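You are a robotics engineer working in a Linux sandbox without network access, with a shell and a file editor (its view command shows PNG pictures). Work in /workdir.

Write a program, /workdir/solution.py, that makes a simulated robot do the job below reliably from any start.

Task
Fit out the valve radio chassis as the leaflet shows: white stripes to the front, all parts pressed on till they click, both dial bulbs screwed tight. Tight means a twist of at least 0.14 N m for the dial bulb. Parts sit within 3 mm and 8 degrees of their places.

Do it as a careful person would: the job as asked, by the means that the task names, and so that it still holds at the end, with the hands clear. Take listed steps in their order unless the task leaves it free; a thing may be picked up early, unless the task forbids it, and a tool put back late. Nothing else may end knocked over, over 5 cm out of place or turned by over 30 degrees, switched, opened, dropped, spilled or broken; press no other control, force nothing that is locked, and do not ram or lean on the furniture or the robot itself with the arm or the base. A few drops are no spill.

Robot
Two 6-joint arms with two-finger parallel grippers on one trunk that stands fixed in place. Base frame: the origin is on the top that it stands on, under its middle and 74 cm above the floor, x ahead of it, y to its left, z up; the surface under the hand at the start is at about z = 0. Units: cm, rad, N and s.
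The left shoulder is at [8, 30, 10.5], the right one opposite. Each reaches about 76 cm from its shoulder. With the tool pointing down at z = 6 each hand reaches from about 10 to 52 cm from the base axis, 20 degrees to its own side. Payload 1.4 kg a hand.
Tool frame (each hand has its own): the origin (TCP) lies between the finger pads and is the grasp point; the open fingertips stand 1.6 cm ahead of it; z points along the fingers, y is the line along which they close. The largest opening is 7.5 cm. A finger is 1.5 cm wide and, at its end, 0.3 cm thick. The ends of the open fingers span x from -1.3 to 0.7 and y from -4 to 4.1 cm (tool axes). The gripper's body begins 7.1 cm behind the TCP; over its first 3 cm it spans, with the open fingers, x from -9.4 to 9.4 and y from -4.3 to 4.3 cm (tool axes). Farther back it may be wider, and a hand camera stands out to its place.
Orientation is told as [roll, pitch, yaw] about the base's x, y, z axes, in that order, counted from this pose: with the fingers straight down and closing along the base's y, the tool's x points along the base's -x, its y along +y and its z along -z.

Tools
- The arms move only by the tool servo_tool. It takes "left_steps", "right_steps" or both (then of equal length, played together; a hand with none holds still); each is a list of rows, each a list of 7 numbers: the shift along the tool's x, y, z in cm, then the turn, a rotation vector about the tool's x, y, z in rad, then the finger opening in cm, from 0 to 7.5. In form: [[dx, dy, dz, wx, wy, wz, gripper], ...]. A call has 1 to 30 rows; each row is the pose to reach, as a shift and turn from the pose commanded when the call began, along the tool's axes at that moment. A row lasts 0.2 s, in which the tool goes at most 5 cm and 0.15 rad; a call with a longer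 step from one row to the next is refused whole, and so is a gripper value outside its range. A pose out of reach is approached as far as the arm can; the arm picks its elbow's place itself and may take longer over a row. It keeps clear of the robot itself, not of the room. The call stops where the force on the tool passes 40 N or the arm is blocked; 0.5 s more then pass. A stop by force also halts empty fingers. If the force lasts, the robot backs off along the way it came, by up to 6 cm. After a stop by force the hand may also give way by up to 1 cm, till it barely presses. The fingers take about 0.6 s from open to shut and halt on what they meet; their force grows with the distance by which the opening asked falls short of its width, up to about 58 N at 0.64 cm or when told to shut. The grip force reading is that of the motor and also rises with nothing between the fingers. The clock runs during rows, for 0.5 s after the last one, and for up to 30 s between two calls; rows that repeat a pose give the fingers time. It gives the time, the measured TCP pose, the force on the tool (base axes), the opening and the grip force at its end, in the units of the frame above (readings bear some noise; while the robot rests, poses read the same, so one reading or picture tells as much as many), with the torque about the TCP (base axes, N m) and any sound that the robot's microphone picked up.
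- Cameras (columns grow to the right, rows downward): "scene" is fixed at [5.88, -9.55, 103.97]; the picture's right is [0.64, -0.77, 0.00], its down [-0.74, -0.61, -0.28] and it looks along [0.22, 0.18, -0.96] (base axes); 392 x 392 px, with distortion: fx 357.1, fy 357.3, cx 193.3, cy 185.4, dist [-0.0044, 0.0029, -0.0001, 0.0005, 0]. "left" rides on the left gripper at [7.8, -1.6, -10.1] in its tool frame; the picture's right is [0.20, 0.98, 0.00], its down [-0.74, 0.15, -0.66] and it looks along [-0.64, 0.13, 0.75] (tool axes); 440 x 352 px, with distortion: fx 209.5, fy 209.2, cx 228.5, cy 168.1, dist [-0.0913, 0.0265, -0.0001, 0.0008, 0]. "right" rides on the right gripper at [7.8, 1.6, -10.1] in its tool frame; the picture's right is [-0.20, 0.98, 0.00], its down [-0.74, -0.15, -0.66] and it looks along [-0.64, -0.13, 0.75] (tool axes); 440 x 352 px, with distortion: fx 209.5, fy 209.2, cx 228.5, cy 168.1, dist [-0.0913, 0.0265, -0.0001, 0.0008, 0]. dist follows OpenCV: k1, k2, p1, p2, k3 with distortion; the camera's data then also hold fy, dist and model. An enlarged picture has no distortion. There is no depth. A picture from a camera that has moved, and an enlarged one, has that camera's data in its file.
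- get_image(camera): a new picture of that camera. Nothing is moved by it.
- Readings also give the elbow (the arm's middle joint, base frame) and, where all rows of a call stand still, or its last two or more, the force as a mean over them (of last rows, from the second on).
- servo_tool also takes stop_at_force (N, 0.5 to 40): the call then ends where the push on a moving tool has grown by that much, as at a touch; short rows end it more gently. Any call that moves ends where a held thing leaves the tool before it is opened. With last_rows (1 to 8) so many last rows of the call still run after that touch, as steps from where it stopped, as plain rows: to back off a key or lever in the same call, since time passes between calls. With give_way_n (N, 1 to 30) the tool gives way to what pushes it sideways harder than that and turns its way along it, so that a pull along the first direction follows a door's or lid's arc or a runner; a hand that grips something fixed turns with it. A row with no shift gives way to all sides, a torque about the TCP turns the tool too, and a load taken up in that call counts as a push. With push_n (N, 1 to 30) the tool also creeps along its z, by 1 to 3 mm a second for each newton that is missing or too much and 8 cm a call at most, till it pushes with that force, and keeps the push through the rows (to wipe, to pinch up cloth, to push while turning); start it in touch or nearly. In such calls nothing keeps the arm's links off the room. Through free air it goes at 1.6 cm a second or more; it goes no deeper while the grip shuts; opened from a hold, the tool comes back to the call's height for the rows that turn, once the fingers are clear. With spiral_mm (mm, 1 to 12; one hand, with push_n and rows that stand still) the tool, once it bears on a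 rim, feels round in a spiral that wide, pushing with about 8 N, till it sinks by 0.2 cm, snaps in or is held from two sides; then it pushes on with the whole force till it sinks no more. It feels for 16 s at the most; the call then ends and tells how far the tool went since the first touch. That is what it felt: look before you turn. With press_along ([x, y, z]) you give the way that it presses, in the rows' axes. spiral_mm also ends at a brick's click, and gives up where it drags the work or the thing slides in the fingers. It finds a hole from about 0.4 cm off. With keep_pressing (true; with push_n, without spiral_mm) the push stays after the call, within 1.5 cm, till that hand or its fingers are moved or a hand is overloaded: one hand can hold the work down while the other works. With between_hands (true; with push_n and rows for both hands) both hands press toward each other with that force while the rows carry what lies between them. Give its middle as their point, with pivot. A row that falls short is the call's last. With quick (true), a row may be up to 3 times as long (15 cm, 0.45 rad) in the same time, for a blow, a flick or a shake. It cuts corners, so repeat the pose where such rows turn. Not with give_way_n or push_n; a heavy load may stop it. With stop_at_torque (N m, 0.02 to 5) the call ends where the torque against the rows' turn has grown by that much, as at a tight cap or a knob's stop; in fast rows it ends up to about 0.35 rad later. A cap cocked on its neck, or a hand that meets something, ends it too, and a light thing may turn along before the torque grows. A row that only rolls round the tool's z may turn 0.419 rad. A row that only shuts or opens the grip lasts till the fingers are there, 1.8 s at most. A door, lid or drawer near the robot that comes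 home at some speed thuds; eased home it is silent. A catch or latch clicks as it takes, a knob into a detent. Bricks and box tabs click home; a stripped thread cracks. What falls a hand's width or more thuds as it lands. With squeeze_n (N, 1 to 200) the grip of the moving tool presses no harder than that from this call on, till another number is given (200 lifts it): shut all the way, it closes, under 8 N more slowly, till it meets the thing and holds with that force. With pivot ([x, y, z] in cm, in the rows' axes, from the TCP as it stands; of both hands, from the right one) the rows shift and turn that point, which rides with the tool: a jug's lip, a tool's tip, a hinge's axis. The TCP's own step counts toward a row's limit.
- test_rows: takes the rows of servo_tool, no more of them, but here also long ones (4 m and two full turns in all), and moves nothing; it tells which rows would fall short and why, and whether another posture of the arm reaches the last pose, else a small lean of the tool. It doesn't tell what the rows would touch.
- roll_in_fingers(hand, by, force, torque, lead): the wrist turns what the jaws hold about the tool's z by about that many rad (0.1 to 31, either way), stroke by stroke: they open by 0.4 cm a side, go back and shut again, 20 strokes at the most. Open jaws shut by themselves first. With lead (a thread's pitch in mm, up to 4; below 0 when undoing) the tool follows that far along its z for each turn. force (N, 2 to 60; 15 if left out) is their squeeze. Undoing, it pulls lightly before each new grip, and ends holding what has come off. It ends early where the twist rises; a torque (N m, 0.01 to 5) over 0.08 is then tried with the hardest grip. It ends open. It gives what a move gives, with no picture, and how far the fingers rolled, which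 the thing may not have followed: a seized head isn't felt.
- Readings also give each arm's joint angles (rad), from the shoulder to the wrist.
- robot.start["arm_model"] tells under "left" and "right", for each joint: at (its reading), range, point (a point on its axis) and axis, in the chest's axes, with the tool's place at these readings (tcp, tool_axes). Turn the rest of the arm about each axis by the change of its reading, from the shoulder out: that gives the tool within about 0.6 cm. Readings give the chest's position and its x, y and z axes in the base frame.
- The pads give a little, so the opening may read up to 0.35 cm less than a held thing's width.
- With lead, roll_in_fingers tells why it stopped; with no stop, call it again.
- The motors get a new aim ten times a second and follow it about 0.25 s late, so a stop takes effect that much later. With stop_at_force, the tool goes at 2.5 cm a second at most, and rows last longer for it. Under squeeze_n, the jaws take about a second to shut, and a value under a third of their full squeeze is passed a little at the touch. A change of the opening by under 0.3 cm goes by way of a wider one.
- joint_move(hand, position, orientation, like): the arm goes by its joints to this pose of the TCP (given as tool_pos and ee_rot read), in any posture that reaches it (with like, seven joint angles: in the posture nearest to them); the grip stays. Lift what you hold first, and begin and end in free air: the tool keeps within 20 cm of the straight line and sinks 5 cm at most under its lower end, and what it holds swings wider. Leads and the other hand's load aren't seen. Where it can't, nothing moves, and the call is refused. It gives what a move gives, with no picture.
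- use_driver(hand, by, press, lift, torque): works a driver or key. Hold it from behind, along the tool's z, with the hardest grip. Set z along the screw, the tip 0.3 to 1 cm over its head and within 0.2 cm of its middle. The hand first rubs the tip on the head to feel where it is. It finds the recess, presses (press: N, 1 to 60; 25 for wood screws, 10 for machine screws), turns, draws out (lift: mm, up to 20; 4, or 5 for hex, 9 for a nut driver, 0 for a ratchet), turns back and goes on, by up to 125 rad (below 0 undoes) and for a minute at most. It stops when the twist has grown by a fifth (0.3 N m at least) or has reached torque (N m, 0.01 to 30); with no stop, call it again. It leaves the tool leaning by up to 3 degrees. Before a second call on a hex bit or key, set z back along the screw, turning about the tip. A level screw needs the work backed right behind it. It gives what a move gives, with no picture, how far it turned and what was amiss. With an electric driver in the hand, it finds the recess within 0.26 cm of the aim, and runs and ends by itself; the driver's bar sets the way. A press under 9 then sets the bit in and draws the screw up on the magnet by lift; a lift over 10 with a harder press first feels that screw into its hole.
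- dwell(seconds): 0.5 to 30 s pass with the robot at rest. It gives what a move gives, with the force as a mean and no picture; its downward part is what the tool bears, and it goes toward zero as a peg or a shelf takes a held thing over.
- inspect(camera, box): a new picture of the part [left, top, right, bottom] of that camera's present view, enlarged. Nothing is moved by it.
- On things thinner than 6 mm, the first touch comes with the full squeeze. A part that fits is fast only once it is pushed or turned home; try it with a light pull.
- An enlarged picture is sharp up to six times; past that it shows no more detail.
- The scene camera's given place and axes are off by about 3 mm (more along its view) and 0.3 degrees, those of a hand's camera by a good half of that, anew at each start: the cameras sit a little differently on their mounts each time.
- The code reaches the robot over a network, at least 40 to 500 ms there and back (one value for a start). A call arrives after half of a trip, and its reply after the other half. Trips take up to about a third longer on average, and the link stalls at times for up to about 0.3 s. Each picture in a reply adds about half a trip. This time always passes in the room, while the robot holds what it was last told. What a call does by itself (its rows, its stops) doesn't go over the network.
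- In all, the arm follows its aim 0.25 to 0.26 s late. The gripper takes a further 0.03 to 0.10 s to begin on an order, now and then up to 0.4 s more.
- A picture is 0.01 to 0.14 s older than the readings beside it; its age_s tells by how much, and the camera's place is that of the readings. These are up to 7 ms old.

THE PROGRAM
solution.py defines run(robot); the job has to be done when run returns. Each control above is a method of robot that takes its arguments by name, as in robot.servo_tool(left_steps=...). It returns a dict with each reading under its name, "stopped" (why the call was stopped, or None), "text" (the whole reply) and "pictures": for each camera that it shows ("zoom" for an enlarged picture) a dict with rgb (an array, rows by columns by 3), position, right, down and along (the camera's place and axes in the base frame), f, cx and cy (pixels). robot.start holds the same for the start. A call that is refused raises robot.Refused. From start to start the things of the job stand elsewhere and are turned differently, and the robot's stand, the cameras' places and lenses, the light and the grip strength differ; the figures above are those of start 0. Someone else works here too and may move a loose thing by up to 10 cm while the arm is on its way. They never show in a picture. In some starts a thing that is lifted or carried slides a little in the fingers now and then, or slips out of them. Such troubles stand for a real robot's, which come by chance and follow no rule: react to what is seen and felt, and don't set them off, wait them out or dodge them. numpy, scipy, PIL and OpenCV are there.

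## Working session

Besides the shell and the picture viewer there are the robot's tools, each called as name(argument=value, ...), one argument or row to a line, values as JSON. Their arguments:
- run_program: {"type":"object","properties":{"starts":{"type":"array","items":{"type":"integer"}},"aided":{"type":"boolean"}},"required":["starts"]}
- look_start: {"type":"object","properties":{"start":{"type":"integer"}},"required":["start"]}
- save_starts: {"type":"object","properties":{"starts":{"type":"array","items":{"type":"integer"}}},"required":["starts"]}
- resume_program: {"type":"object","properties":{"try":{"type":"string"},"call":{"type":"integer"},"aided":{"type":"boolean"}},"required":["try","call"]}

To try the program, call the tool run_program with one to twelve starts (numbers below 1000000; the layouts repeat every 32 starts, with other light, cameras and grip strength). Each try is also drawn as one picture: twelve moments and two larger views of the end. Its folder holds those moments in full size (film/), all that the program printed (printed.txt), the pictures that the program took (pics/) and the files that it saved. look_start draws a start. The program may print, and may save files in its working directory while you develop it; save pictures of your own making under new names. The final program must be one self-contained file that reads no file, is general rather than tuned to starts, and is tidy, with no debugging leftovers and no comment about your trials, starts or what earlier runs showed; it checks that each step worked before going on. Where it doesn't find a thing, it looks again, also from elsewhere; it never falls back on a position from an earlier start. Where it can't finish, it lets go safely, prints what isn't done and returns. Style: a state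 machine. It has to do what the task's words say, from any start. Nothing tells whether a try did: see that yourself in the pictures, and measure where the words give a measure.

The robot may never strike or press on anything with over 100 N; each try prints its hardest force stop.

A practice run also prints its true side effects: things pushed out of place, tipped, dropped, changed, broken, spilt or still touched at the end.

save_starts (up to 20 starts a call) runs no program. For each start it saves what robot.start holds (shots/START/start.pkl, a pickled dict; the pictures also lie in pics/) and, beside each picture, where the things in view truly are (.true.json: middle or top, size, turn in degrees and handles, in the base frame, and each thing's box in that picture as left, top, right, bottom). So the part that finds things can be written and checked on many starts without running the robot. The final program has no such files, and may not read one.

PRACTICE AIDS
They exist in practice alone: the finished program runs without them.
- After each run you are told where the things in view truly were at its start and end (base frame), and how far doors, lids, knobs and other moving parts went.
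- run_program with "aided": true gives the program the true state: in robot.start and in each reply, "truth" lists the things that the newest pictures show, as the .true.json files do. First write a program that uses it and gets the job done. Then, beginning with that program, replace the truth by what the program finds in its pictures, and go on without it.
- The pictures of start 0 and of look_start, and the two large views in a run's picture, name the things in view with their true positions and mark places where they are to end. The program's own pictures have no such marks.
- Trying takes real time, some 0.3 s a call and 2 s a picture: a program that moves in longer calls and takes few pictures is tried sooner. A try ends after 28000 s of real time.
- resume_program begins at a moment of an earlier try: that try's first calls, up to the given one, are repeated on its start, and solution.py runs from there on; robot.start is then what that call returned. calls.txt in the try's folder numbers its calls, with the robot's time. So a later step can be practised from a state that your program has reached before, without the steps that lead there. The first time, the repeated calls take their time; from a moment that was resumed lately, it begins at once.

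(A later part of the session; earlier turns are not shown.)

```bash
cd /workdir && cat src/h_job.py
```

```text
# ---------------------------------------------------------------- the job
class State(Enum):
    (FIND_CHASSIS, CALIBRATE, SURVEY, SEARCH, CHOOSE, INSPECT, PLAN, APPROACH, GRIP, CARRY, SET_DOWN, INSERT, PRESS, RELEASE,
     SCREW, CHECK, RECOVER, PUT_BY, FINISH, DONE) = range(20)


MOST_TRIES, MOST_MISHAPS, AWKWARD = 12, 60, 12
BULB_PINCH, BULB_SQUEEZE, BULB_TIGHT = 1.1, 45, 0.15


class Task:
    """One place on the chassis that has to be filled."""

    def __init__(self, kind, place):
        self.kind, self.place, self.tries, self.part = kind, place, 0, None
        self.tight = self.done = False


def upward(points):
    return np.c_[points, np.tile(EZ, (len(points), 1))]


class Fitter:
    """The state machine. Each state is the method of its name, and returns the state that comes next."""

    def __init__(self, robot):
        self.robot, self.bench = robot, Bench()
        self.arms = [Arm(robot, side) for side in ("left", "right")]
        self.tasks = [Task(kind, place) for step in STEPS for kind, place in step]
        self.arm, self.views, self.mishaps, self.lost_at = self.arms[0], [], 0, None
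        self.task = self.part = self.course = self.grip_number = self.origin = None
        self.hold = self.first_hold = self.held_width = None
        self.goal = self.plank = self.posture = None
        self.setbacks = 0
        self.seated = self.in_the_way = False

    def run(self):
        state = State.FIND_CHASSIS
        while state is not State.DONE:
            try:
                state = getattr(self, state.name.lower())()
            except (Mishap, self.robot.Refused) as mishap:
                print(f"{state.name.lower()}: {mishap}")
                self.mishaps += 1
                state = State.DONE if state is State.FINISH else State.RECOVER if self.mishaps < MOST_MISHAPS + 5 else State.FINISH
        for task in self.tasks:
            if not task.done:
                print(f"Not done: the {task.kind.name} at {task.place[:2]} on the chassis.")

    # getting about
    def other(self, arm):
        return self.arms[arm is self.arms[0]]

    def room(self, arm, skip=None):
        other = self.other(arm)
        return Room(self.bench.bulk(skip) + other.bulk(other.parking))

    def plan_for(self, part, seat):
        return Plan(part, seat, self.bench, {arm: self.room(arm, part) for arm in self.arms})

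    def travel(self, arm, goal, room, load=NO_LOAD):
        """Moves an arm along a clear way; tells whether there was one."""
        way = route(arm, room, goal, arm.width, load)
        if way is not None:
            self.arm = arm
            arm.follow(*way)
            if not arm.aim_known or np.abs(arm.aim - arm.joints).max() > 0.028:
                arm.renew_aim()
        return way is not None

    def park(self, arm):
        other = self.other(arm)
        return arm.parked() or self.travel(arm, arm.parking, Room(self.bench.bulk() + other.bulk(other.joints)))

    def go(self, arm, goal):
        return self.park(self.other(arm)) and self.travel(arm, goal, self.room(arm))

    def look_out(self, arms, spots, needs, near, skip=None):
        """Takes a camera to where it best shows the spots that need looking at. Tells how well it shows each."""
        offers, solids = [], self.bench.solids(skip)
        for arm in arms:
            ease = arm.novelty * (1 if self.other(arm).parked() else 0.6)
            ease = ease / (1 + 0.1 * np.linalg.norm((arm.lookouts - arm.joints) * JOINT_COSTS, axis=1))
            worth = np.concatenate([arm.sight(q, spots, near) @ needs for q in np.array_split(arm.lookouts, 1 + len(spots) // 80)])
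            best = np.argsort(-worth * ease)[:300]
            best = best[arm.clearance(self.room(arm), arm.lookouts[best], 7.5).min(1) > 1.6][:10 + 1500 // len(spots)]
            eyes = (arm.hand(arm.lookouts[best]) @ CAMERA_MOUNT[arm.side])[:, :3, 3]
            for k, eye, seen in zip(best, eyes, arm.sight(arm.lookouts[best], spots, near)):
                seen[seen > 0] *= ~solids.hide(eye, spots[seen > 0, :3] + 0.2 * spots[seen > 0, 3:6])
                offers.append((seen @ needs * ease[k], arm, arm.lookouts[k], seen))
        for _, arm, q, seen in sorted(offers, key=lambda offer: -offer[0])[:6]:
            arm.novelty *= 1 - 0.8 * kinship(arm.lookouts, q, 0.7)
            if self.go(arm, q):
                return seen
        raise Mishap("no way to a place to look from")

    def come_down(self, q, opening):
        """Lowers the open hand around a thing, and stops if it lands on something."""
        arm = self.arm
        rungs = way_out(arm, self.room(arm), q, opening)[0][::-1]
        arm.follow(rungs[:1], 0.4, opening, rest=1)
        arm.settle(arm.hand(rungs[0]), within=0.15, tries=2)
        halts = sorted({0, *range(max(len(rungs) - 4, 0), len(rungs))})
        for first, last in zip(halts, halts[1:]):
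            arm.glide(dense(rungs[first:last + 1], 0.018), 0.22)
            if arm.hand()[2, 3] > arm.hand(rungs[last])[2, 3] + 0.9:
                raise Mishap("the hand met something on its way down")
        arm.settle(arm.hand(q), tries=3)
        if arm.hand()[2, 3] > arm.hand(q)[2, 3] + 0.4:
            raise Mishap("the hand doesn't get all the way down")

    def rise(self, count):
        """Raises the hand by a few rungs, if the robot lets it."""
        rungs = ladder(self.arm, self.arm.joints, np.zeros(3))[:count + 1]
        if self.arm.barred_on(rungs) is None:
            self.arm.follow(rungs, 0.2)

    def let_go(self, opening):
        """Opens the hand a little, raises it clear and opens it wide."""
        arm = self.arm
        arm.follow([arm.joints], 0.2)
        arm.grip(opening)
        self.hold = None
        rungs = way_out(arm, self.room(arm), arm.joints, opening)[0]
        if arm.barred_on(rungs) is None:
            arm.glide(dense(rungs, 0.01), 0.22)
        elif not self.park(arm):
            raise Mishap("the hand can't be raised")
        arm.grip(7.5)
        if not arm.aim_known:
            arm.renew_aim()

    # seeing
    def take_in(self, shape, fit, T, view, blockers, own=np.zeros((6, 6))):
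        """Shares out between a thing's pose and the hand's what a picture shows them to be off. Gives the thing's pose."""
        arm = self.arm
        if fit.surprise > 3:
            arm.distrust(min(0.01 * fit.surprise ** 2, 0.5))
        fit = fit_shape(shape, fit.T, [view], arm.uncertainty(T[:3, 3]) + own, (3, 2), blockers, T)
        T = arm.learn(fit, T, own)
        arm.aimed(view)
        return T

    def blockers(self, skip=None, chassis=True):
        if self.hold is not None:
            self.part.T = self.arm.hand() @ self.hold
        return self.bench.solids(skip, chassis)

    def sight_chassis(self, view, reach=40):
        """Learns from the chassis in a picture where the hand truly is; tells whether it was seen."""
        T, blockers = self.bench.chassis, self.blockers(chassis=False)
        fit = search_shape(CHASSIS, [T], view, 3 * self.arm.uncertainty(T[:3, 3]), reach, blockers, T)
        fit.surprise *= np.sqrt(3)
        seen = fit.score > 0.3 and fit.count > 100 and fit.surprise < 30 * fit.score - 5
        if seen:
            self.take_in(CHASSIS, fit, T, view, blockers)
        return seen

    def follow_chassis(self):
        """Looks whether the chassis has been moved, and with it what is fitted; tells whether it was seen."""
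        view, old = self.arm.look(), self.bench.chassis
        if self.sight_chassis(view, 50):
            return True
        guesses = [old @ pose(rot_z(turn), place) for place in grid(-10, 10, -10, 10, 5) for turn in (-0.2, -0.07, 0.07, 0.2)]
        own, blockers = spread((9, 9, 0.01), (0.001, 0.001, 0.3)), self.part.kind.shape.solids.at(self.part.T)
        fit = search_shape(CHASSIS, guesses, view, own + self.arm.uncertainty(old[:3, 3]), 35, blockers, level=DECK, tries=8)
        if fit.score > 0.3 and fit.merit() > 3.7 and fit.count > 60:
            self.bench.chassis = self.take_in(CHASSIS, fit, old, view, blockers, own)
            for part in self.bench.parts:
                part.T = self.bench.chassis @ inv(old) @ part.T if part.fitted else part.T
        return self.bench.chassis is not old

    def sight_thing(self, thing, view, own, reach):
        """Finds a part or a plank near where it is thought to be; tells whether it was seen."""
        shape, blockers = thing.kind.shape, self.blockers(thing)
        prior = 2 * self.arm.uncertainty(thing.T[:3, 3]) + own
        pixels = min(reach * view.focal[0] / np.linalg.norm(thing.T[:3, 3] - view.camera[:3, 3]), 90)
        fit = search_shape(shape, [thing.T], view, prior, pixels, blockers, thing.T, count=300)
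        seen = fit.score > 0.22 and fit.count > 40 and fit.surprise < 7
        if seen:
            self.bench.shift(thing, self.take_in(shape, fit, thing.T, view, blockers, own))
        return seen

    def follow_planks(self, view):
        """Looks whether the planks in a picture have shifted."""
        own = spread((4, 4, 0.02), (0.002, 0.002, 0.15))
        for plank in (thing for thing in self.bench.furniture if thing.kind.top):
            shape, old, blockers, doubt = plank.kind.shape, plank.T, self.blockers(plank), self.arm.uncertainty(plank.T[:3, 3])
            stay = fit_shape(shape, old, [view], doubt + 0.01 * own, (8, 5, 3, 2), blockers, count=250)
            if stay.count > 40 and stay.score < 0.35:
                reach = min(7 * view.focal[0] / np.linalg.norm(old[:3, 3] - view.camera[:3, 3]), 70)
                guesses = old @ pose(rot_z(0.07 * np.arange(-4, 5)))
                fit = search_shape(shape, guesses, view, doubt + own, reach, blockers, old, BOARD_TOP, 4, 250)
                if fit.score > max(0.46, stay.score + 0.2) and fit.merit() > 5:
                    self.bench.shift(plank, self.take_in(shape, fit, old, view, blockers, own))

    def refresh(self, view, point):
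        """Corrects the places of the loose things about a point."""
        for thing in self.bench.things(self.part):
            if not thing.fitted and Room(placed(thing.kind.bulk, shifted(thing.T, 30 * EZ))).clearance(np.r_[point + 30 * EZ, 0], 12) < 11:
                prior = spread((0.6, 0.6, 0.02), (0.002, 0.002, 0.01 if thing in self.bench.furniture or thing.upright() else 0.1))
                fit = fit_shape(thing.kind.shape, thing.T, [view], prior, (9, 6, 4, 3, 2), self.blockers(thing), count=200)
                if fit.score > 0.25 and fit.count > 40:
                    self.bench.shift(thing, fit.T, self.part)

    def sight_load(self, view):
        """Sees how the part sits in the fingers, which may not be as it did."""
        kind, hand, blockers = self.part.kind, self.arm.hand(), self.blockers(self.part)
        T = hand @ self.first_hold
        about = lever(T[:3, 3] - hand[:3, 3])
        firm = about @ spread((0.15, 0.15, 0.15), (0.015, 0.03, 0.015), hand[:3, :3]) @ about.T + spread(0, (0, 0, 0.04), T[:3, :3])
        fit = fit_shape(kind.shape, hand @ self.hold, [view], firm, (10, 6, 4, 3, 2), blockers, T, 300)
        if fit.score < 0.3 or fit.surprise > 3.5:
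            guesses = [hand @ pose(rot_y(turn)) @ self.hold for turn in (0, -0.15, 0.15, -0.3, 0.3, -0.5, 0.5)]
            slid = search_shape(kind.shape, guesses, view, 25 * firm, 60, blockers, T, tries=4, count=300)
            if slid.score > max(fit.score + 0.05, 0.2):
                fit, self.first_hold = slid, inv(hand) @ slid.T
        if fit.score > 0.15:
            self.hold = inv(hand) @ fit.T

    def sight_goal(self):
        """Looks at the held part and at where it is to go."""
        arm, kind = self.arm, self.part.kind
        if not self.holding():
            raise Mishap(f"the {kind.name} has slipped out")
        points = np.vstack([apply(arm.hand() @ self.hold, [(0, 0, -kind.tail), (0, 0, min(kind.top, 4))]), self.target()[:3, 3]])
        view = arm.look(points, 3.8 if self.seated else 6.5)
        if self.plank:
            seen = self.sight_thing(self.plank, view, spread((0.4, 0.4, 0.02), (0.002, 0.002, 0.015)), 1.5)
        elif self.seated:
            seen = self.sight_chassis(view) or self.follow_chassis()
        else:
            seen = self.target()[2, 3] < DECK or self.sight_chassis(view) or self.sight_chassis(arm.look())
        self.sight_load(arm.aimed(view))
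        if kind in BLOCKS and self.setbacks < 2 and pins_side(arm.hand() @ self.hold, view, self.blockers(self.part)) < 0:
            self.hold, self.first_hold, self.origin = (T @ BLOCK_FLIP for T in (self.hold, self.first_hold, self.origin))
            self.setbacks = 2
            raise Mishap(f"the {kind.name} is held the wrong way round")
        return seen

    def shown(self, arm, postures, part):
        """What share of a part its neighbours leave in the camera's sight from each posture."""
        points, solids = apply(part.T, part.kind.shape.spots[:, :3]), self.bench.solids(part)
        points[:, 2] = np.maximum(points[:, 2], part.middle()[2])
        return np.array([1 - solids.hide(eye, points).mean() for eye in (arm.hand(postures) @ CAMERA_MOUNT[arm.side])[:, :3, 3]])

    def forget_part(self, near):
        """The part is not where it was thought to be."""
        self.bench.parts.remove(self.part)
        if self.part.handled:
            self.bench.dropped.add(self.part.kind)
        self.part, self.hold, self.lost_at = None, None, near
        return State.SEARCH

    # moving what is held
    def holding(self):
        return self.hold is not None and abs(self.arm.width - self.held_width) < 0.8

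    def seat(self):
        return self.bench.chassis @ pose(p=self.task.place)

    def base(self):
        return self.plank.T if self.plank else self.bench.chassis if self.seated else np.eye(4)

    def target(self, height=0.0):
        return shifted(self.base() @ self.goal, height * EZ)

    def height(self):
        """How far the held part is above its goal."""
        return (self.arm.hand() @ self.hold)[2, 3] - self.target()[2, 3]

    def lower(self, height, speed=0.1, push=0.0):
        arm = self.arm
        path = arm.solve(blend(arm.hand(), self.target(height) @ inv(self.hold), np.linspace(0, 1, 7)))[0]
        arm.glide(path, speed, push, self.target()[:3, 3], rest=1)

    def align(self, height):
        arm, tip = self.arm, apply(self.target(height), -self.part.kind.tail * EZ)
        if arm.solve(self.target(height) @ inv(self.hold))[1] < -0.02:
            raise Mishap(f"the place for the {self.part.kind.name} is out of reach")
        self.lower(height)
        arm.settle(self.target(height) @ inv(self.hold), tip, 0.05)
        if np.linalg.norm(apply(arm.hand() @ self.hold, -self.part.kind.tail * EZ)[:2] - tip[:2]) > 0.5:
            raise Mishap(f"the {self.part.kind.name} can't be brought over its place")

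    def stir(self, height, radius):
        """Feels for the holes in a circle while pressing lightly."""
        phase = np.linspace(0, 4 * np.pi, 29)
        swell = np.minimum(np.minimum(phase, phase[::-1]) / 2, 1)
< truncated lines 292-349 >
....views.append((self.arm, self.arm.look()))
            self.sight_chassis(self.views[-1][1])
            self.views[-1][1].maps = None
        for arm in self.arms:
            arm.gain[:] = white_balance([view for owner, view in self.views if owner is arm], bench)
        views, self.views = [view for _, view in self.views], []
        for kind in FURNITURE:
            bench.furniture.append(Thing(kind, seek_furniture(kind, views, bench)))
        seek_parts(views, bench)
        bench.surveyed = True
        return State.SEARCH

    def search(self):
        bench = self.bench
        spots = upward(bench.cells(3))
        needs = np.ones(len(spots))
        if self.lost_at is not None:
            needs = 0.01 + np.exp(-(np.linalg.norm(spots[:, :2] - self.lost_at[:2], axis=1) / 11) ** 2)
        for _ in range(12):
            if not any(map(bench.missing, KIT)):
                break
            needs *= 1 - 0.8 * self.look_out(self.arms, spots, needs, 24)
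            view = self.arm.look()
            self.sight_chassis(view)
            self.follow_planks(view)
            seek_parts([view], bench, anywhere=True)
        else:
            bench.mistakes = []
        self.lost_at = None
        return State.CHOOSE

    def choose(self):
        uncovered = [task.place[:2] for task in self.tasks if not task.done and task.kind is not CAN]
        for task in self.tasks:
            if not task.done and task.tries < MOST_TRIES and not (task.kind is CAN and task.place[:2] in uncovered):
                break
        else:
            return State.FINISH
        if self.mishaps >= MOST_MISHAPS:
            return State.FINISH
        if task is not self.task:
            for arm in self.arms:
                arm.novelty[:], arm.troubles = 1, []
        self.task, self.part, self.in_the_way = task, task.part, False
        task.tries += 1
        if task.part:
            return State.SCREW
        loose = [part for part in self.bench.parts if part.kind is task.kind and not part.fitted]
        if not loose:
            task.tries += 3
            return State.SEARCH
        self.part = min(loose, key=lambda part: np.linalg.norm(part.middle() - self.seat()[:3, 3]) + 30 * part.snags - 50 * part.handled)
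        return State.INSPECT

    def inspect(self):
        part, kind = self.part, self.part.kind
        spots = upward(part.ends() + kind.radius * EZ)
        if kind.stripe is not None and part.upright():
            turned = part.T @ TURNS[::2]
            spots = np.c_[apply(turned, kind.stripe[1, :3])[:, 0], turned[:, :3, :3] @ kind.stripe[1, 3:]]
        needs, part.stripe_seen = np.ones(len(spots)), False
        for _ in range(6):
            if part.misses >= 2:
                self.bench.mistakes.append((kind, part.middle()))
                return self.forget_part(part.middle())
            needs *= 1 - 0.9 * np.minimum(2 * self.look_out(self.arms, spots, needs, 20, part), 1)
            arm, wide = self.arm, self.arm.look()
            self.sight_chassis(wide)
            self.follow_planks(wide)
            view, blockers = arm.look(part.ends(), kind.radius + 2.5), self.blockers(part)
            fit = locate(part, view, self.bench, arm.uncertainty(part.T[:3, 3]))
            if fit.score < 0.2:
                part.misses += 1
                continue
            part.T = levelled(kind, fit.T)
            if kind in BLOCKS:
                side = pins_side(part.T, view, blockers)
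                part.T = part.T @ BLOCK_FLIP if side < 0 else part.T
                if not side and not (part.upright() and part.T[2, 3] > BOARD_TOP - 0.5):
                    part.misses += 0.5
                    continue
            turn = stripe_turn(part, view, blockers) if kind.stripe is not None and part.upright() else None
            if turn is not None:
                part.T, part.stripe_seen = part.T @ pose(rot_z(turn)), True
            if self.sight_thing(part, view, resting(part.T, 1.0), 0.3):
                self.refresh(arm.aimed(wide), part.middle())
                if kind.stripe is None or part.stripe_seen or not part.upright():
                    break
        return State.PLAN

    def plan(self):
        part, seat, parts = self.part, None if self.in_the_way else self.seat(), self.bench.parts
        self.course = self.plan_for(part, seat)
        if self.course.cost > AWKWARD and not self.in_the_way:
            gaps = {other: np.linalg.norm(other.middle() - [part.middle(), seat[:3, 3]], axis=1).min() for other in parts}
            near = [other for other in sorted(parts, key=gaps.get) if other is not part and not other.fitted and gaps[other] < 14]
            for other in near[:3]:
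                parts.remove(other)
                eased = self.plan_for(part, seat).cost < self.course.cost - 4
                parts.append(other)
                if eased and self.plan_for(other, None).cost < AWKWARD:
                    self.part, self.in_the_way = other, True
                    return State.INSPECT
        return State.APPROACH

    def approach(self):
        part, grips = self.part, self.course.grips
        for arm, number in self.course.picks():
            q = arm.solve(part.T @ grips.tools[number])[0]
            rungs, room = way_out(arm, self.room(arm), q, grips.openings[number])
            rungs = ladder(arm, q, np.zeros(3))[len(rungs) - 1:][:5]
            shown = self.shown(arm, rungs, part)
            goals = (arm.solve(T @ grips.tools[number])[0] for T, _, _ in self.course.goals(arm, number)[:3])
            if room > -0.15 and shown.max() > 0.4 and arm.allowed(q) and any(map(arm.allowed, goals)):
                if self.go(arm, rungs[np.argmax(shown - 0.08 * np.arange(len(rungs)))]):
                    break
            arm.troubles.append(q)
        else:
            self.task.tries += 0.5
            if self.course.cost < np.inf and self.task.tries < MOST_TRIES:
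                return State.PLAN
            raise Mishap(f"no way to take hold of the {part.kind.name}")
        self.grip_number, self.posture = number, q
        view = arm.look(part.ends(), part.kind.radius + 2.0)
        if not self.sight_thing(part, view, resting(part.T, 0.2), 2.0) or arm.solve(part.T @ grips.tools[number])[1] < -0.01:
            arm.troubles.append(q)
            return State.CHOOSE
        return State.GRIP

    def grip(self):
        arm, part, grips, number = self.arm, self.part, self.course.grips, self.grip_number
        self.come_down(arm.solve(part.T @ grips.tools[number])[0], grips.openings[number])
        low, lift = arm.hand(), part.kind.lift + 0.2
        arm.grip(0.0)
        self.origin, self.held_width = part.T, arm.width
        part.misses = part.misses + 1 if arm.width < 0.3 else 0
        if abs(arm.width + 0.12 - grips.widths[number]) > (0.45 if number < len(grips.exact) else 1.5):
            raise Mishap(f"the fingers don't have the {part.kind.name} as they should")
        arm.glide(arm.solve(shifted(low, np.outer(np.linspace(0, lift, 6), EZ)))[0], 0.15, rest=1)
        if arm.hand()[2, 3] - low[2, 3] < 0.5 * lift:
            raise Mishap(f"the {part.kind.name} doesn't come up")
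        hold = inv(low) @ part.T
        self.hold = self.first_hold = shifted(hold, -apply(hold, grips.pinches[number])[1] * EY)
        self.setbacks, arm.snapped, part.handled = 0, False, True
        return State.CARRY

    def carry(self):
        arm, kind = self.arm, self.part.kind
        room, load = self.room(arm, self.part), moved_balls(self.hold, kind.balls)
        goals = self.course.goals(arm, self.grip_number) if self.setbacks < 2 and self.task.tries < MOST_TRIES else []
        back = [(self.origin, False, self.bench.plank_under(kind, self.origin))]
        for T, self.seated, self.plank in chain(goals, back, self.course.refuges(arm, self.grip_number)):
            self.goal = inv(self.base()) @ T
            heights = (kind.rise if self.seated else kind.tail) + np.array([1.2, 0.8, 0.4])
            q, margins = arm.solve(shifted(T, np.outer(np.r_[heights, 0], EZ)) @ inv(self.hold))
            above, self.posture = q[np.argmax(margins > min(0.01, margins[2] - 1e-6))], q[-1]
            if margins[2:].min() > -0.005 and arm.allowed(q[-1]) and self.travel(arm, above, room, load):
                return State.INSERT if self.seated or self.plank else State.SET_DOWN
            arm.troubles.append(self.posture)
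        raise Mishap(f"no way to carry the {kind.name}")

    def set_down(self):
        if not self.plank:
            if not self.sight_goal() and self.setbacks < 2:
                raise Mishap(f"the place for the {self.part.kind.name} doesn't show")
            self.align(0.5)
        for depth in (0.3, 0.7, 1.1, 1.5, 1.9):
            self.lower(-depth, 0.06)
            if self.height() > 0.3 - depth:
                break
        return State.RELEASE

    def insert(self):
        arm, kind = self.arm, self.part.kind
        rise, entry = (kind.rise, kind.entry) if self.seated else (kind.tail, kind.tail)
        if not self.sight_goal():
            raise Mishap(f"the place for the {kind.name} doesn't show")
        if rise > entry + 1:
            self.align(rise + 0.3)
            self.sight_goal()
            self.align(rise + 0.3)
        for radius in (0.18, 0.35, 0.5):
            self.align(entry + 0.25)
            self.sight_goal()
            self.align(entry + 0.25)
            self.lower(entry - 0.65, 0.04, 1.5)
            caught = entry - (0.16 if kind is BULB else 0.3)
            if self.height() > caught or kind is BULB:
                self.stir(entry - 0.65, radius)
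            if self.height() < caught or arm.snapped:
                return State.PRESS if self.seated and kind is not BULB else State.RELEASE if self.seated else State.SET_DOWN
        raise Mishap(f"the {kind.name} doesn't go in")

    def press(self):
        arm = self.arm
        for push in np.arange(4, self.part.kind.push + 1, 4):
            if not arm.snapped:
                q = arm.solve(self.target(max(self.height() - 0.4, -0.2)) @ inv(self.hold))[0]
                arm.follow([q + arm.give(q, self.target()[:3, 3], push)], 0.2, rest=2)
        return State.RELEASE

    def release(self):
        part = self.part
        part.T = self.target(max(self.height(), 0) if self.seated and not self.arm.snapped else 0)
        if self.seated and part.kind is BULB:
            self.task.part, part.fitted = part, True
        elif self.seated and self.arm.snapped and self.height() < 0.4:
            self.task.done = part.fitted = True
        self.let_go(self.held_width + FINGER_PLAY)
        return State.CHECK if self.seated and part.kind is not BULB else State.CHOOSE

    def screw(self):
        seat = self.seat()
        for arm, tools in self.strokes(seat[:3, 3] + BULB_PINCH * EZ)[:8]:
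            self.posture, end = arm.solve(tools[[0, -1]])[0]
            if arm.allowed(self.posture) and arm.allowed(end) and self.go(arm, way_out(arm, self.room(arm), self.posture, 2.6)[0][-1]):
                break
        else:
            raise Mishap("no room to turn the dial bulb")
        view = arm.look(self.part.ends(), 4.5)
        self.sight_chassis(view)
        if not self.sits(view, 0.7):
            self.task.part, self.task.tight, self.part.fitted = None, False, False
            return State.CHOOSE
        self.come_down(arm.solve(tools[0])[0], 2.6)
        task, twists = self.task, [0.05]
        for _ in range(int(260 / len(tools)) + 4):
            arm.grip(0.0, BULB_SQUEEZE)
            if not 1.1 < arm.width < 1.52:
                raise Mishap("the fingers don't have the dial bulb as they should")
            stroke = tools[:12] if task.tight else tools
            arm.glide(arm.solve(stroke)[0], 0.95, 2.0, seat[:3, 3], rest=1)
            was_tight, task.tight = task.tight, arm.twist > np.median(twists) + BULB_TIGHT
            if was_tight and task.tight:
                task.done, self.part.T = True, shifted(seat, -0.2 * EZ)
                self.let_go(2.6)
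                return State.CHOOSE
            if task.tight:
                arm.follow([arm.joints], 0.2)
            else:
                twists.append(arm.twist)
            arm.grip(2.6)
            arm.glide(arm.solve(stroke[::-1])[0], 1.0)
            arm.settle(tools[0], within=0.1, tries=2)
        raise Mishap("the dial bulb doesn't get tight")

    def sits(self, view, within):
        """Whether a picture shows the part on its seat, no higher than so much."""
        part, seat = self.part, self.seat()
        fit = fit_shape(part.kind.shape, part.T, [view], spread((0.05, 0.05, 0.3), 0.03), (8, 5, 3, 2), self.blockers(part), count=300)
        return fit.score > 0.15 and fit.T[2, 3] - seat[2, 3] < within

    def check(self):
        if not self.task.done:
            view = self.arm.look(self.part.ends(), 4.5)
            self.sight_chassis(view)
            self.task.done = self.part.fitted = bool(self.arm.snapped and self.sits(view, 0.3))
        if not self.task.done:
            self.arm.troubles.append(self.posture)
        return State.CHOOSE

    def recover(self):
        arm = self.arm
        if not self.bench.surveyed:
            self.bench.furniture = []
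            return State.FIND_CHASSIS
        if self.posture is not None:
            arm.troubles.append(self.posture)
        if self.part is not None:
            self.part.snags += 1
        arm.play([arm.aim] * 2)
        if self.holding():
            self.setbacks += 1
            if self.seated and arm.snapped:
                return State.RELEASE
            if self.setbacks > 4:
                return State.PUT_BY
            self.rise(2)
            return State.CARRY
        dropped = self.hold is not None
        if arm.opening < 7.4:
            self.let_go(max(arm.width + 0.6, min(self.held_width or 0, 4)))
        elif not arm.aim_known:
            self.rise(3)
            arm.renew_aim()
        if dropped:
            return self.forget_part(arm.hand()[:3, 3])
        return State.CHOOSE

    def put_by(self):
        """Lowers a part that can't be carried anywhere onto what is under it."""
        arm = self.arm
        for _ in range(40):
            lower = shifted(arm.hand(), -0.8 * EZ)
            arm.glide(arm.solve(blend(arm.hand(), lower, np.linspace(0, 1, 3)))[0], 0.1, rest=1)
            if arm.hand()[2, 3] > lower[2, 3] + 0.5:
                break
        self.part.T = arm.hand() @ self.hold
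        self.bench.dropped.add(self.part.kind)
        self.let_go(self.held_width + FINGER_PLAY)
        return State.CHOOSE

    def finish(self):
        if self.holding():
            self.put_by()
        elif self.arm.opening < 7.4:
            self.let_go(max(self.arm.width + 0.6, 2.6))
        for arm in sorted(self.arms, key=lambda arm: arm is not self.arm):
            self.park(arm)
        return State.DONE


def run(robot):
    Fitter(robot).run()
```

```bash
cd /workdir && grep -n "left the tool\|doesn't go in\|blocked" runs/026_start3[0-9]/out.txt runs/026_start2[0-9]/out.txt | head -40; cat lg; cat exp/sum.py; sed -n 285,352p src/h_job.py
```

```text
runs/026_start32/out.txt:592:      ! 1171.1 ['stopped in row 11 (left hand): the held thing left the tool; the commanded pose is now the measured one']
runs/026_start32/out.txt:593:   ## Mishap('stopped in row 11 (left hand): the held thing left the tool; the commanded pose is now the measured one')
runs/026_start32/out.txt:687:      ! 1329.0 ['stopped in row 9 (left hand): the held thing left the tool; the commanded pose is now the measured one']
runs/026_start32/out.txt:688:   ## Mishap('stopped in row 9 (left hand): the held thing left the tool; the commanded pose is now the measured one')
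runs/026_start32/out.txt:907:      ! 1656.7 ['heard: snap', 'stopped in row 8 (right hand): the arm was blocked; the commanded pose is now the measured one']
runs/026_start32/out.txt:908:   ## Mishap('stopped in row 8 (right hand): the arm was blocked; the commanded pose is now the measured one')
runs/026_start33/out.txt:515:      ! 1059.6 ['heard: snap', 'stopped in row 9 (right hand): the arm was blocked; the commanded pose is now the measured one']
runs/026_start33/out.txt:516:   ## Mishap('stopped in row 9 (right hand): the arm was blocked; the commanded pose is now the measured one')
runs/026_start35/out.txt:115:      ! 338.2 ['stopped in row 20 (left hand): the held thing left the tool; the commanded pose is now the measured one']
runs/026_start35/out.txt:116:   ## Mishap('stopped in row 20 (left hand): the held thing left the tool; the commanded pose is now the measured one')
runs/026_start35/out.txt:180:   ## Mishap("the dial bulb doesn't go in")
runs/026_start35/out.txt:787:      ! 1557.8 ['heard: snap', 'stopped in row 8 (right hand): the arm was blocked; the commanded pose is now the measured one']
runs/026_start35/out.txt:788:   ## Mishap('stopped in row 8 (right hand): the arm was blocked; the commanded pose is now the measured one')
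runs/026_start37/out.txt:168:   ## Mishap("the dial bulb doesn't go in")
runs/026_start37/out.txt:211:      ! 681.5 ['stopped in row 23 (right hand): the held thing left the tool; the commanded pose is now the measured one']
runs/026_start37/out.txt:212:   ## Mishap('stopped in row 23 (right hand): the held thing left the tool; the commanded pose is now the measured one')
runs/026_start37/out.txt:223:      ! 716.2 ['stopped in row 13 (right hand): the held thing left the tool; the commanded pose is now the measured one']
runs/026_start37/out.txt:224:   ## Mishap('stopped in row 13 (right hand): the held thing left the tool; the commanded pose is now the measured one')
runs/026_start37/out.txt:235:      ! 751.6 ['stopped in row 14 (left hand): the held thing left the tool; the commanded pose is now the measured one']
runs/026_start37/out.txt:236:   ## Mishap('stopped in row 14 (left hand): the held thing left the tool; the commanded pose is now the measured one')
runs/026_start37/out.txt:247:      ! 786.5 ['stopped in row 17 (left hand): the held thing left the tool; the commanded pose is now the measured one']
runs/026_start37/out.txt:248:   ## Mishap('stopped in row 17 (left hand): the held thing left the tool; the commanded pose is now the measured one')
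runs/026_start37/out.txt:259:      ! 816.1 ['stopped in row 14 (left hand): the held thing left the tool; the commanded pose is now the measured one']
runs/026_start37/out.txt:260:   ## Mishap('stopped in row 14 (left hand): the held thing left the tool; the commanded pose is now the measured one')
runs/026_start37/out.txt:271:      ! 845.1 ['stopped in row 13 (left hand): the held thing left the tool; the commanded pose is now the measured one']
runs/026_start37/out.txt:272:   ## Mishap('stopped in row 13 (left hand): the held thing left the tool; the commanded pose is now the measured one')
runs/026_start26/out.txt:255:      ! 638.5 ['stopped in row 11 (left hand): the held thing left the tool; the commanded pose is now the measured one']
runs/026_start26/out.txt:256:   ## Mishap('stopped in row 11 (left hand): the held thing left the tool; the commanded pose is now the measured one')
runs/026_start28/out.txt:597:      ! 1136.3 ['heard: snap', 'stopped in row 8 (right hand): the arm was blocked; the commanded pose is now the measured one']
runs/026_start28/out.txt:598:   ## Mishap('stopped in row 8 (right hand): the arm was blocked; the commanded pose is now the measured one')
#!/usr/bin/env python3
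"""lg RUN START t0 t1 [exclude-regex]"""
import sys,re
run,n,t0,t1=sys.argv[1],sys.argv[2],int(sys.argv[3]),int(sys.argv[4]); ex=sys.argv[5] if len(sys.argv)>5 else 'stops so far|learn|twist|found|sight_chassis|chassis not|sight_load'
t=0
for l in open(f'/workdir/runs/{run}_start{n}/out.txt'):
    m=re.match(r'([A-Z_]+) (.*?) ?t(\d+) call (\d+) view (\d+) cpu (\d+)',l)
    if m: t=int(m.group(3)); l='%s t%s c%s v%s'%(m.group(1),m.group(3),m.group(4),m.group(5))+(' '+m.group(2) if m.group(1)=='INSPECT' else '')
    if t0<=t<=t1 and not re.search(ex,l) and not l.startswith(('CHOOSE','PLAN')): print(re.sub(r' +',' ',re.sub(r'\[ ','[',l.rstrip())).replace('search ','')[:190])
"""sum.py RUN [starts]: one line per task"""
import sys,glob,re
runs=sorted(glob.glob('/workdir/runs/%s_start*'%sys.argv[1]),key=lambda r:int(r.split('start')[-1]))
want=[a for a in sys.argv[2:] if a.isdigit()]; allt='all' in sys.argv
AB=dict(INSPECT='i',PLAN='',APPROACH='a',GRIP='g',CARRY='',SET_DOWN='d',INSERT='n',PRESS='p',RELEASE='',SCREW='w',CHECK='',RECOVER='R',SEARCH='S',PUT_BY='B',CHOOSE=' ',FINISH='F')
for r in runs:
    n=r.split('start')[-1]
    if want and n not in want: continue
    out=[];cur=None;t=0
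    for l in open(r+'/out.txt'):
        m=re.match(r'([A-Z_]+) (.*?) ?t(\d+) call (\d+) view (\d+) cpu (\d+)',l)
        if m:
            st,name,t=m.group(1),m.group(2),int(m.group(3)); cpu=m.group(6)
            if st not in('CHOOSE','FINISH','CHECK') and name and (cur is None or cur['name']!=name or cur['done']): cur=dict(name=name,t=t,s='',done=0,call=m.group(4)); out.append(cur)
            if cur and not cur['done']: cur['s']+=AB.get(st,''); cur['e']=t
        elif cur is None: 
            if 'missing' in l and '[]' not in l: print('  ',l.strip())
        elif l.startswith('    DONE'): cur['done']=1
        elif '##' in l: cur['s']+='{%s}'%re.sub(r"Mishap|[()\"']|the |stopped in row \d+ \w+ hand: |; .*|"+cur['name'],'',l.strip()[3:])[:34]
        elif l.startswith('    stir'): cur['s']+='~'
        elif 'FAILED' in l: cur['s']+='X'
        elif 'no route' in l: cur['s']+='r'
        elif 'allowed False' in l: cur['s']+='!'
        elif 'thing' in l and 'False' in l: cur['s']+='?'
        elif 'follow chassis' in l: cur['s']+='C'
        elif l.startswith('    missing') and '[]' not in l: cur['s']+='M'
    plain=lambda c:c['done'] and re.fullmatch(r'iagn~?p|iagn~ w',c['s'].strip())
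    print('%s: t%d cpu%s done %d/%d'%(n,t,cpu,sum(c['done'] for c in out),len(out)),' '.join('%s%s'%(c['e']-c['t'],'~'*c['s'].count('~')) for c in out if plain(c)))
    for c in out:
        if not plain(c): print('    %s %s @%d %ds: %s'%('ok ' if c['done'] else 'BAD',c['name'],c['t'],c['e']-c['t'],re.sub(r'r{4,}','r+',c['s'].strip())[:260]))
        if np.linalg.norm(apply(arm.hand() @ self.hold, -self.part.kind.tail * EZ)[:2] - tip[:2]) > 0.5:
            raise Mishap(f"the {self.part.kind.name} can't be brought over its place")

    def stir(self, height, radius):
        """Feels for the holes in a circle while pressing lightly."""
        phase = np.linspace(0, 4 * np.pi, 29)
        swell = np.minimum(np.minimum(phase, phase[::-1]) / 2, 1)
        turns = 0.4 * radius * swell * np.sin(1.5 * phase) * (self.part.kind.turns < AZIMUTHS)
        shifts = radius * swell[:, None] * rot_z(phase)[:, :, 0]
        path = self.arm.solve(self.target(height) @ pose(rot_z(turns), shifts) @ inv(self.hold))[0]
        self.arm.trace(path, 1.5, self.target()[:3, 3])

    def strokes(self, pinch):
        """The ways to turn a bulb, the best first: an arm and its tool's poses along one stroke."""
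        turns, offers = np.arange(-2 * np.pi, 2 * np.pi, 0.1), []
        for arm in self.arms:
            for lean in (0, 0.25, -0.25, 0.5, -0.5):
                tools = pose(rot_z(-turns) @ rot_y(lean) @ TOOL_DOWN, pinch) @ pose(p=-1.15 * EZ)
                q, margin = arm.solve(tools)
                gaps = arm.clearance(self.room(arm, self.part), q, 2.6)
                free = (margin > 0.04) & (gaps.min(-1) > 0.3) & (gaps[:, -1] > 1.1) & (gaps[:, TIP_BALLS:].min(-1) > 0.7)
                for run in np.split(np.arange(len(turns)), np.flatnonzero(np.diff(free)) + 1):
                    if free[run[0]] and len(run) > 5:
                        stroke = run[max(len(run) - 30, 0) // 2:][:30]
                        worth = np.log(len(stroke)) + 0.25 * (arm is self.arm) - 2.5 * abs(lean) - 0.3 * arm.shyness(q[stroke[0]])
                        offers.append((worth, arm, tools[stroke]))
        return [offer[1:] for offer in sorted(offers, key=lambda offer: -offer[0])]

    # the states
    def find_chassis(self):
        for arm in self.arms:
            self.park(arm)
        fit = seek_chassis(View(self.robot.get_image(camera="scene")["pictures"]["scene"]))
        spots = upward(grid(15, 40, -30, 55, 4, DECK))
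        needs = np.ones(len(spots))
        for _ in range(8):
            if fit.score > 0.38 and fit.count > 150:
                self.bench.chassis = fit.T
                return State.CALIBRATE
            needs *= 1 - 0.8 * self.look_out(self.arms, spots, needs, 35)
            fit = seek_chassis(self.arm.look())
        return State.FINISH

    def calibrate(self):
        spots, self.views = upward(apply(self.bench.chassis, grid(-8, 8, -14, 14, 4, SOCKET_TOP))), []
        for arm in self.arms:
            nears = [30, 20, 15]
            for _ in range(6):
                if nears:
                    self.look_out([arm], spots, np.ones(len(spots)), nears[0])
                    view = arm.look()
                    if self.sight_chassis(view, 70 if len(nears) == 3 else 50):
                        self.views.append((arm, view))
                        nears.pop(0)
            if len(nears) == 3:
                raise Mishap(f"the {arm.side} hand doesn't see the chassis")
        return State.SURVEY

    def survey(self):
        bench = self.bench
        spots = upward(bench.cells(3))
        needs = np.ones(len(spots))
        for _ in range(13):
            needs *= 1 - 0.85 * self.look_out(self.arms, spots, needs, 32)
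            self.views.append((self.arm, self.arm.look()))
            self.sight_chassis(self.views[-1][1])
            self.views[-1][1].maps = None
        for arm in self.arms:
```

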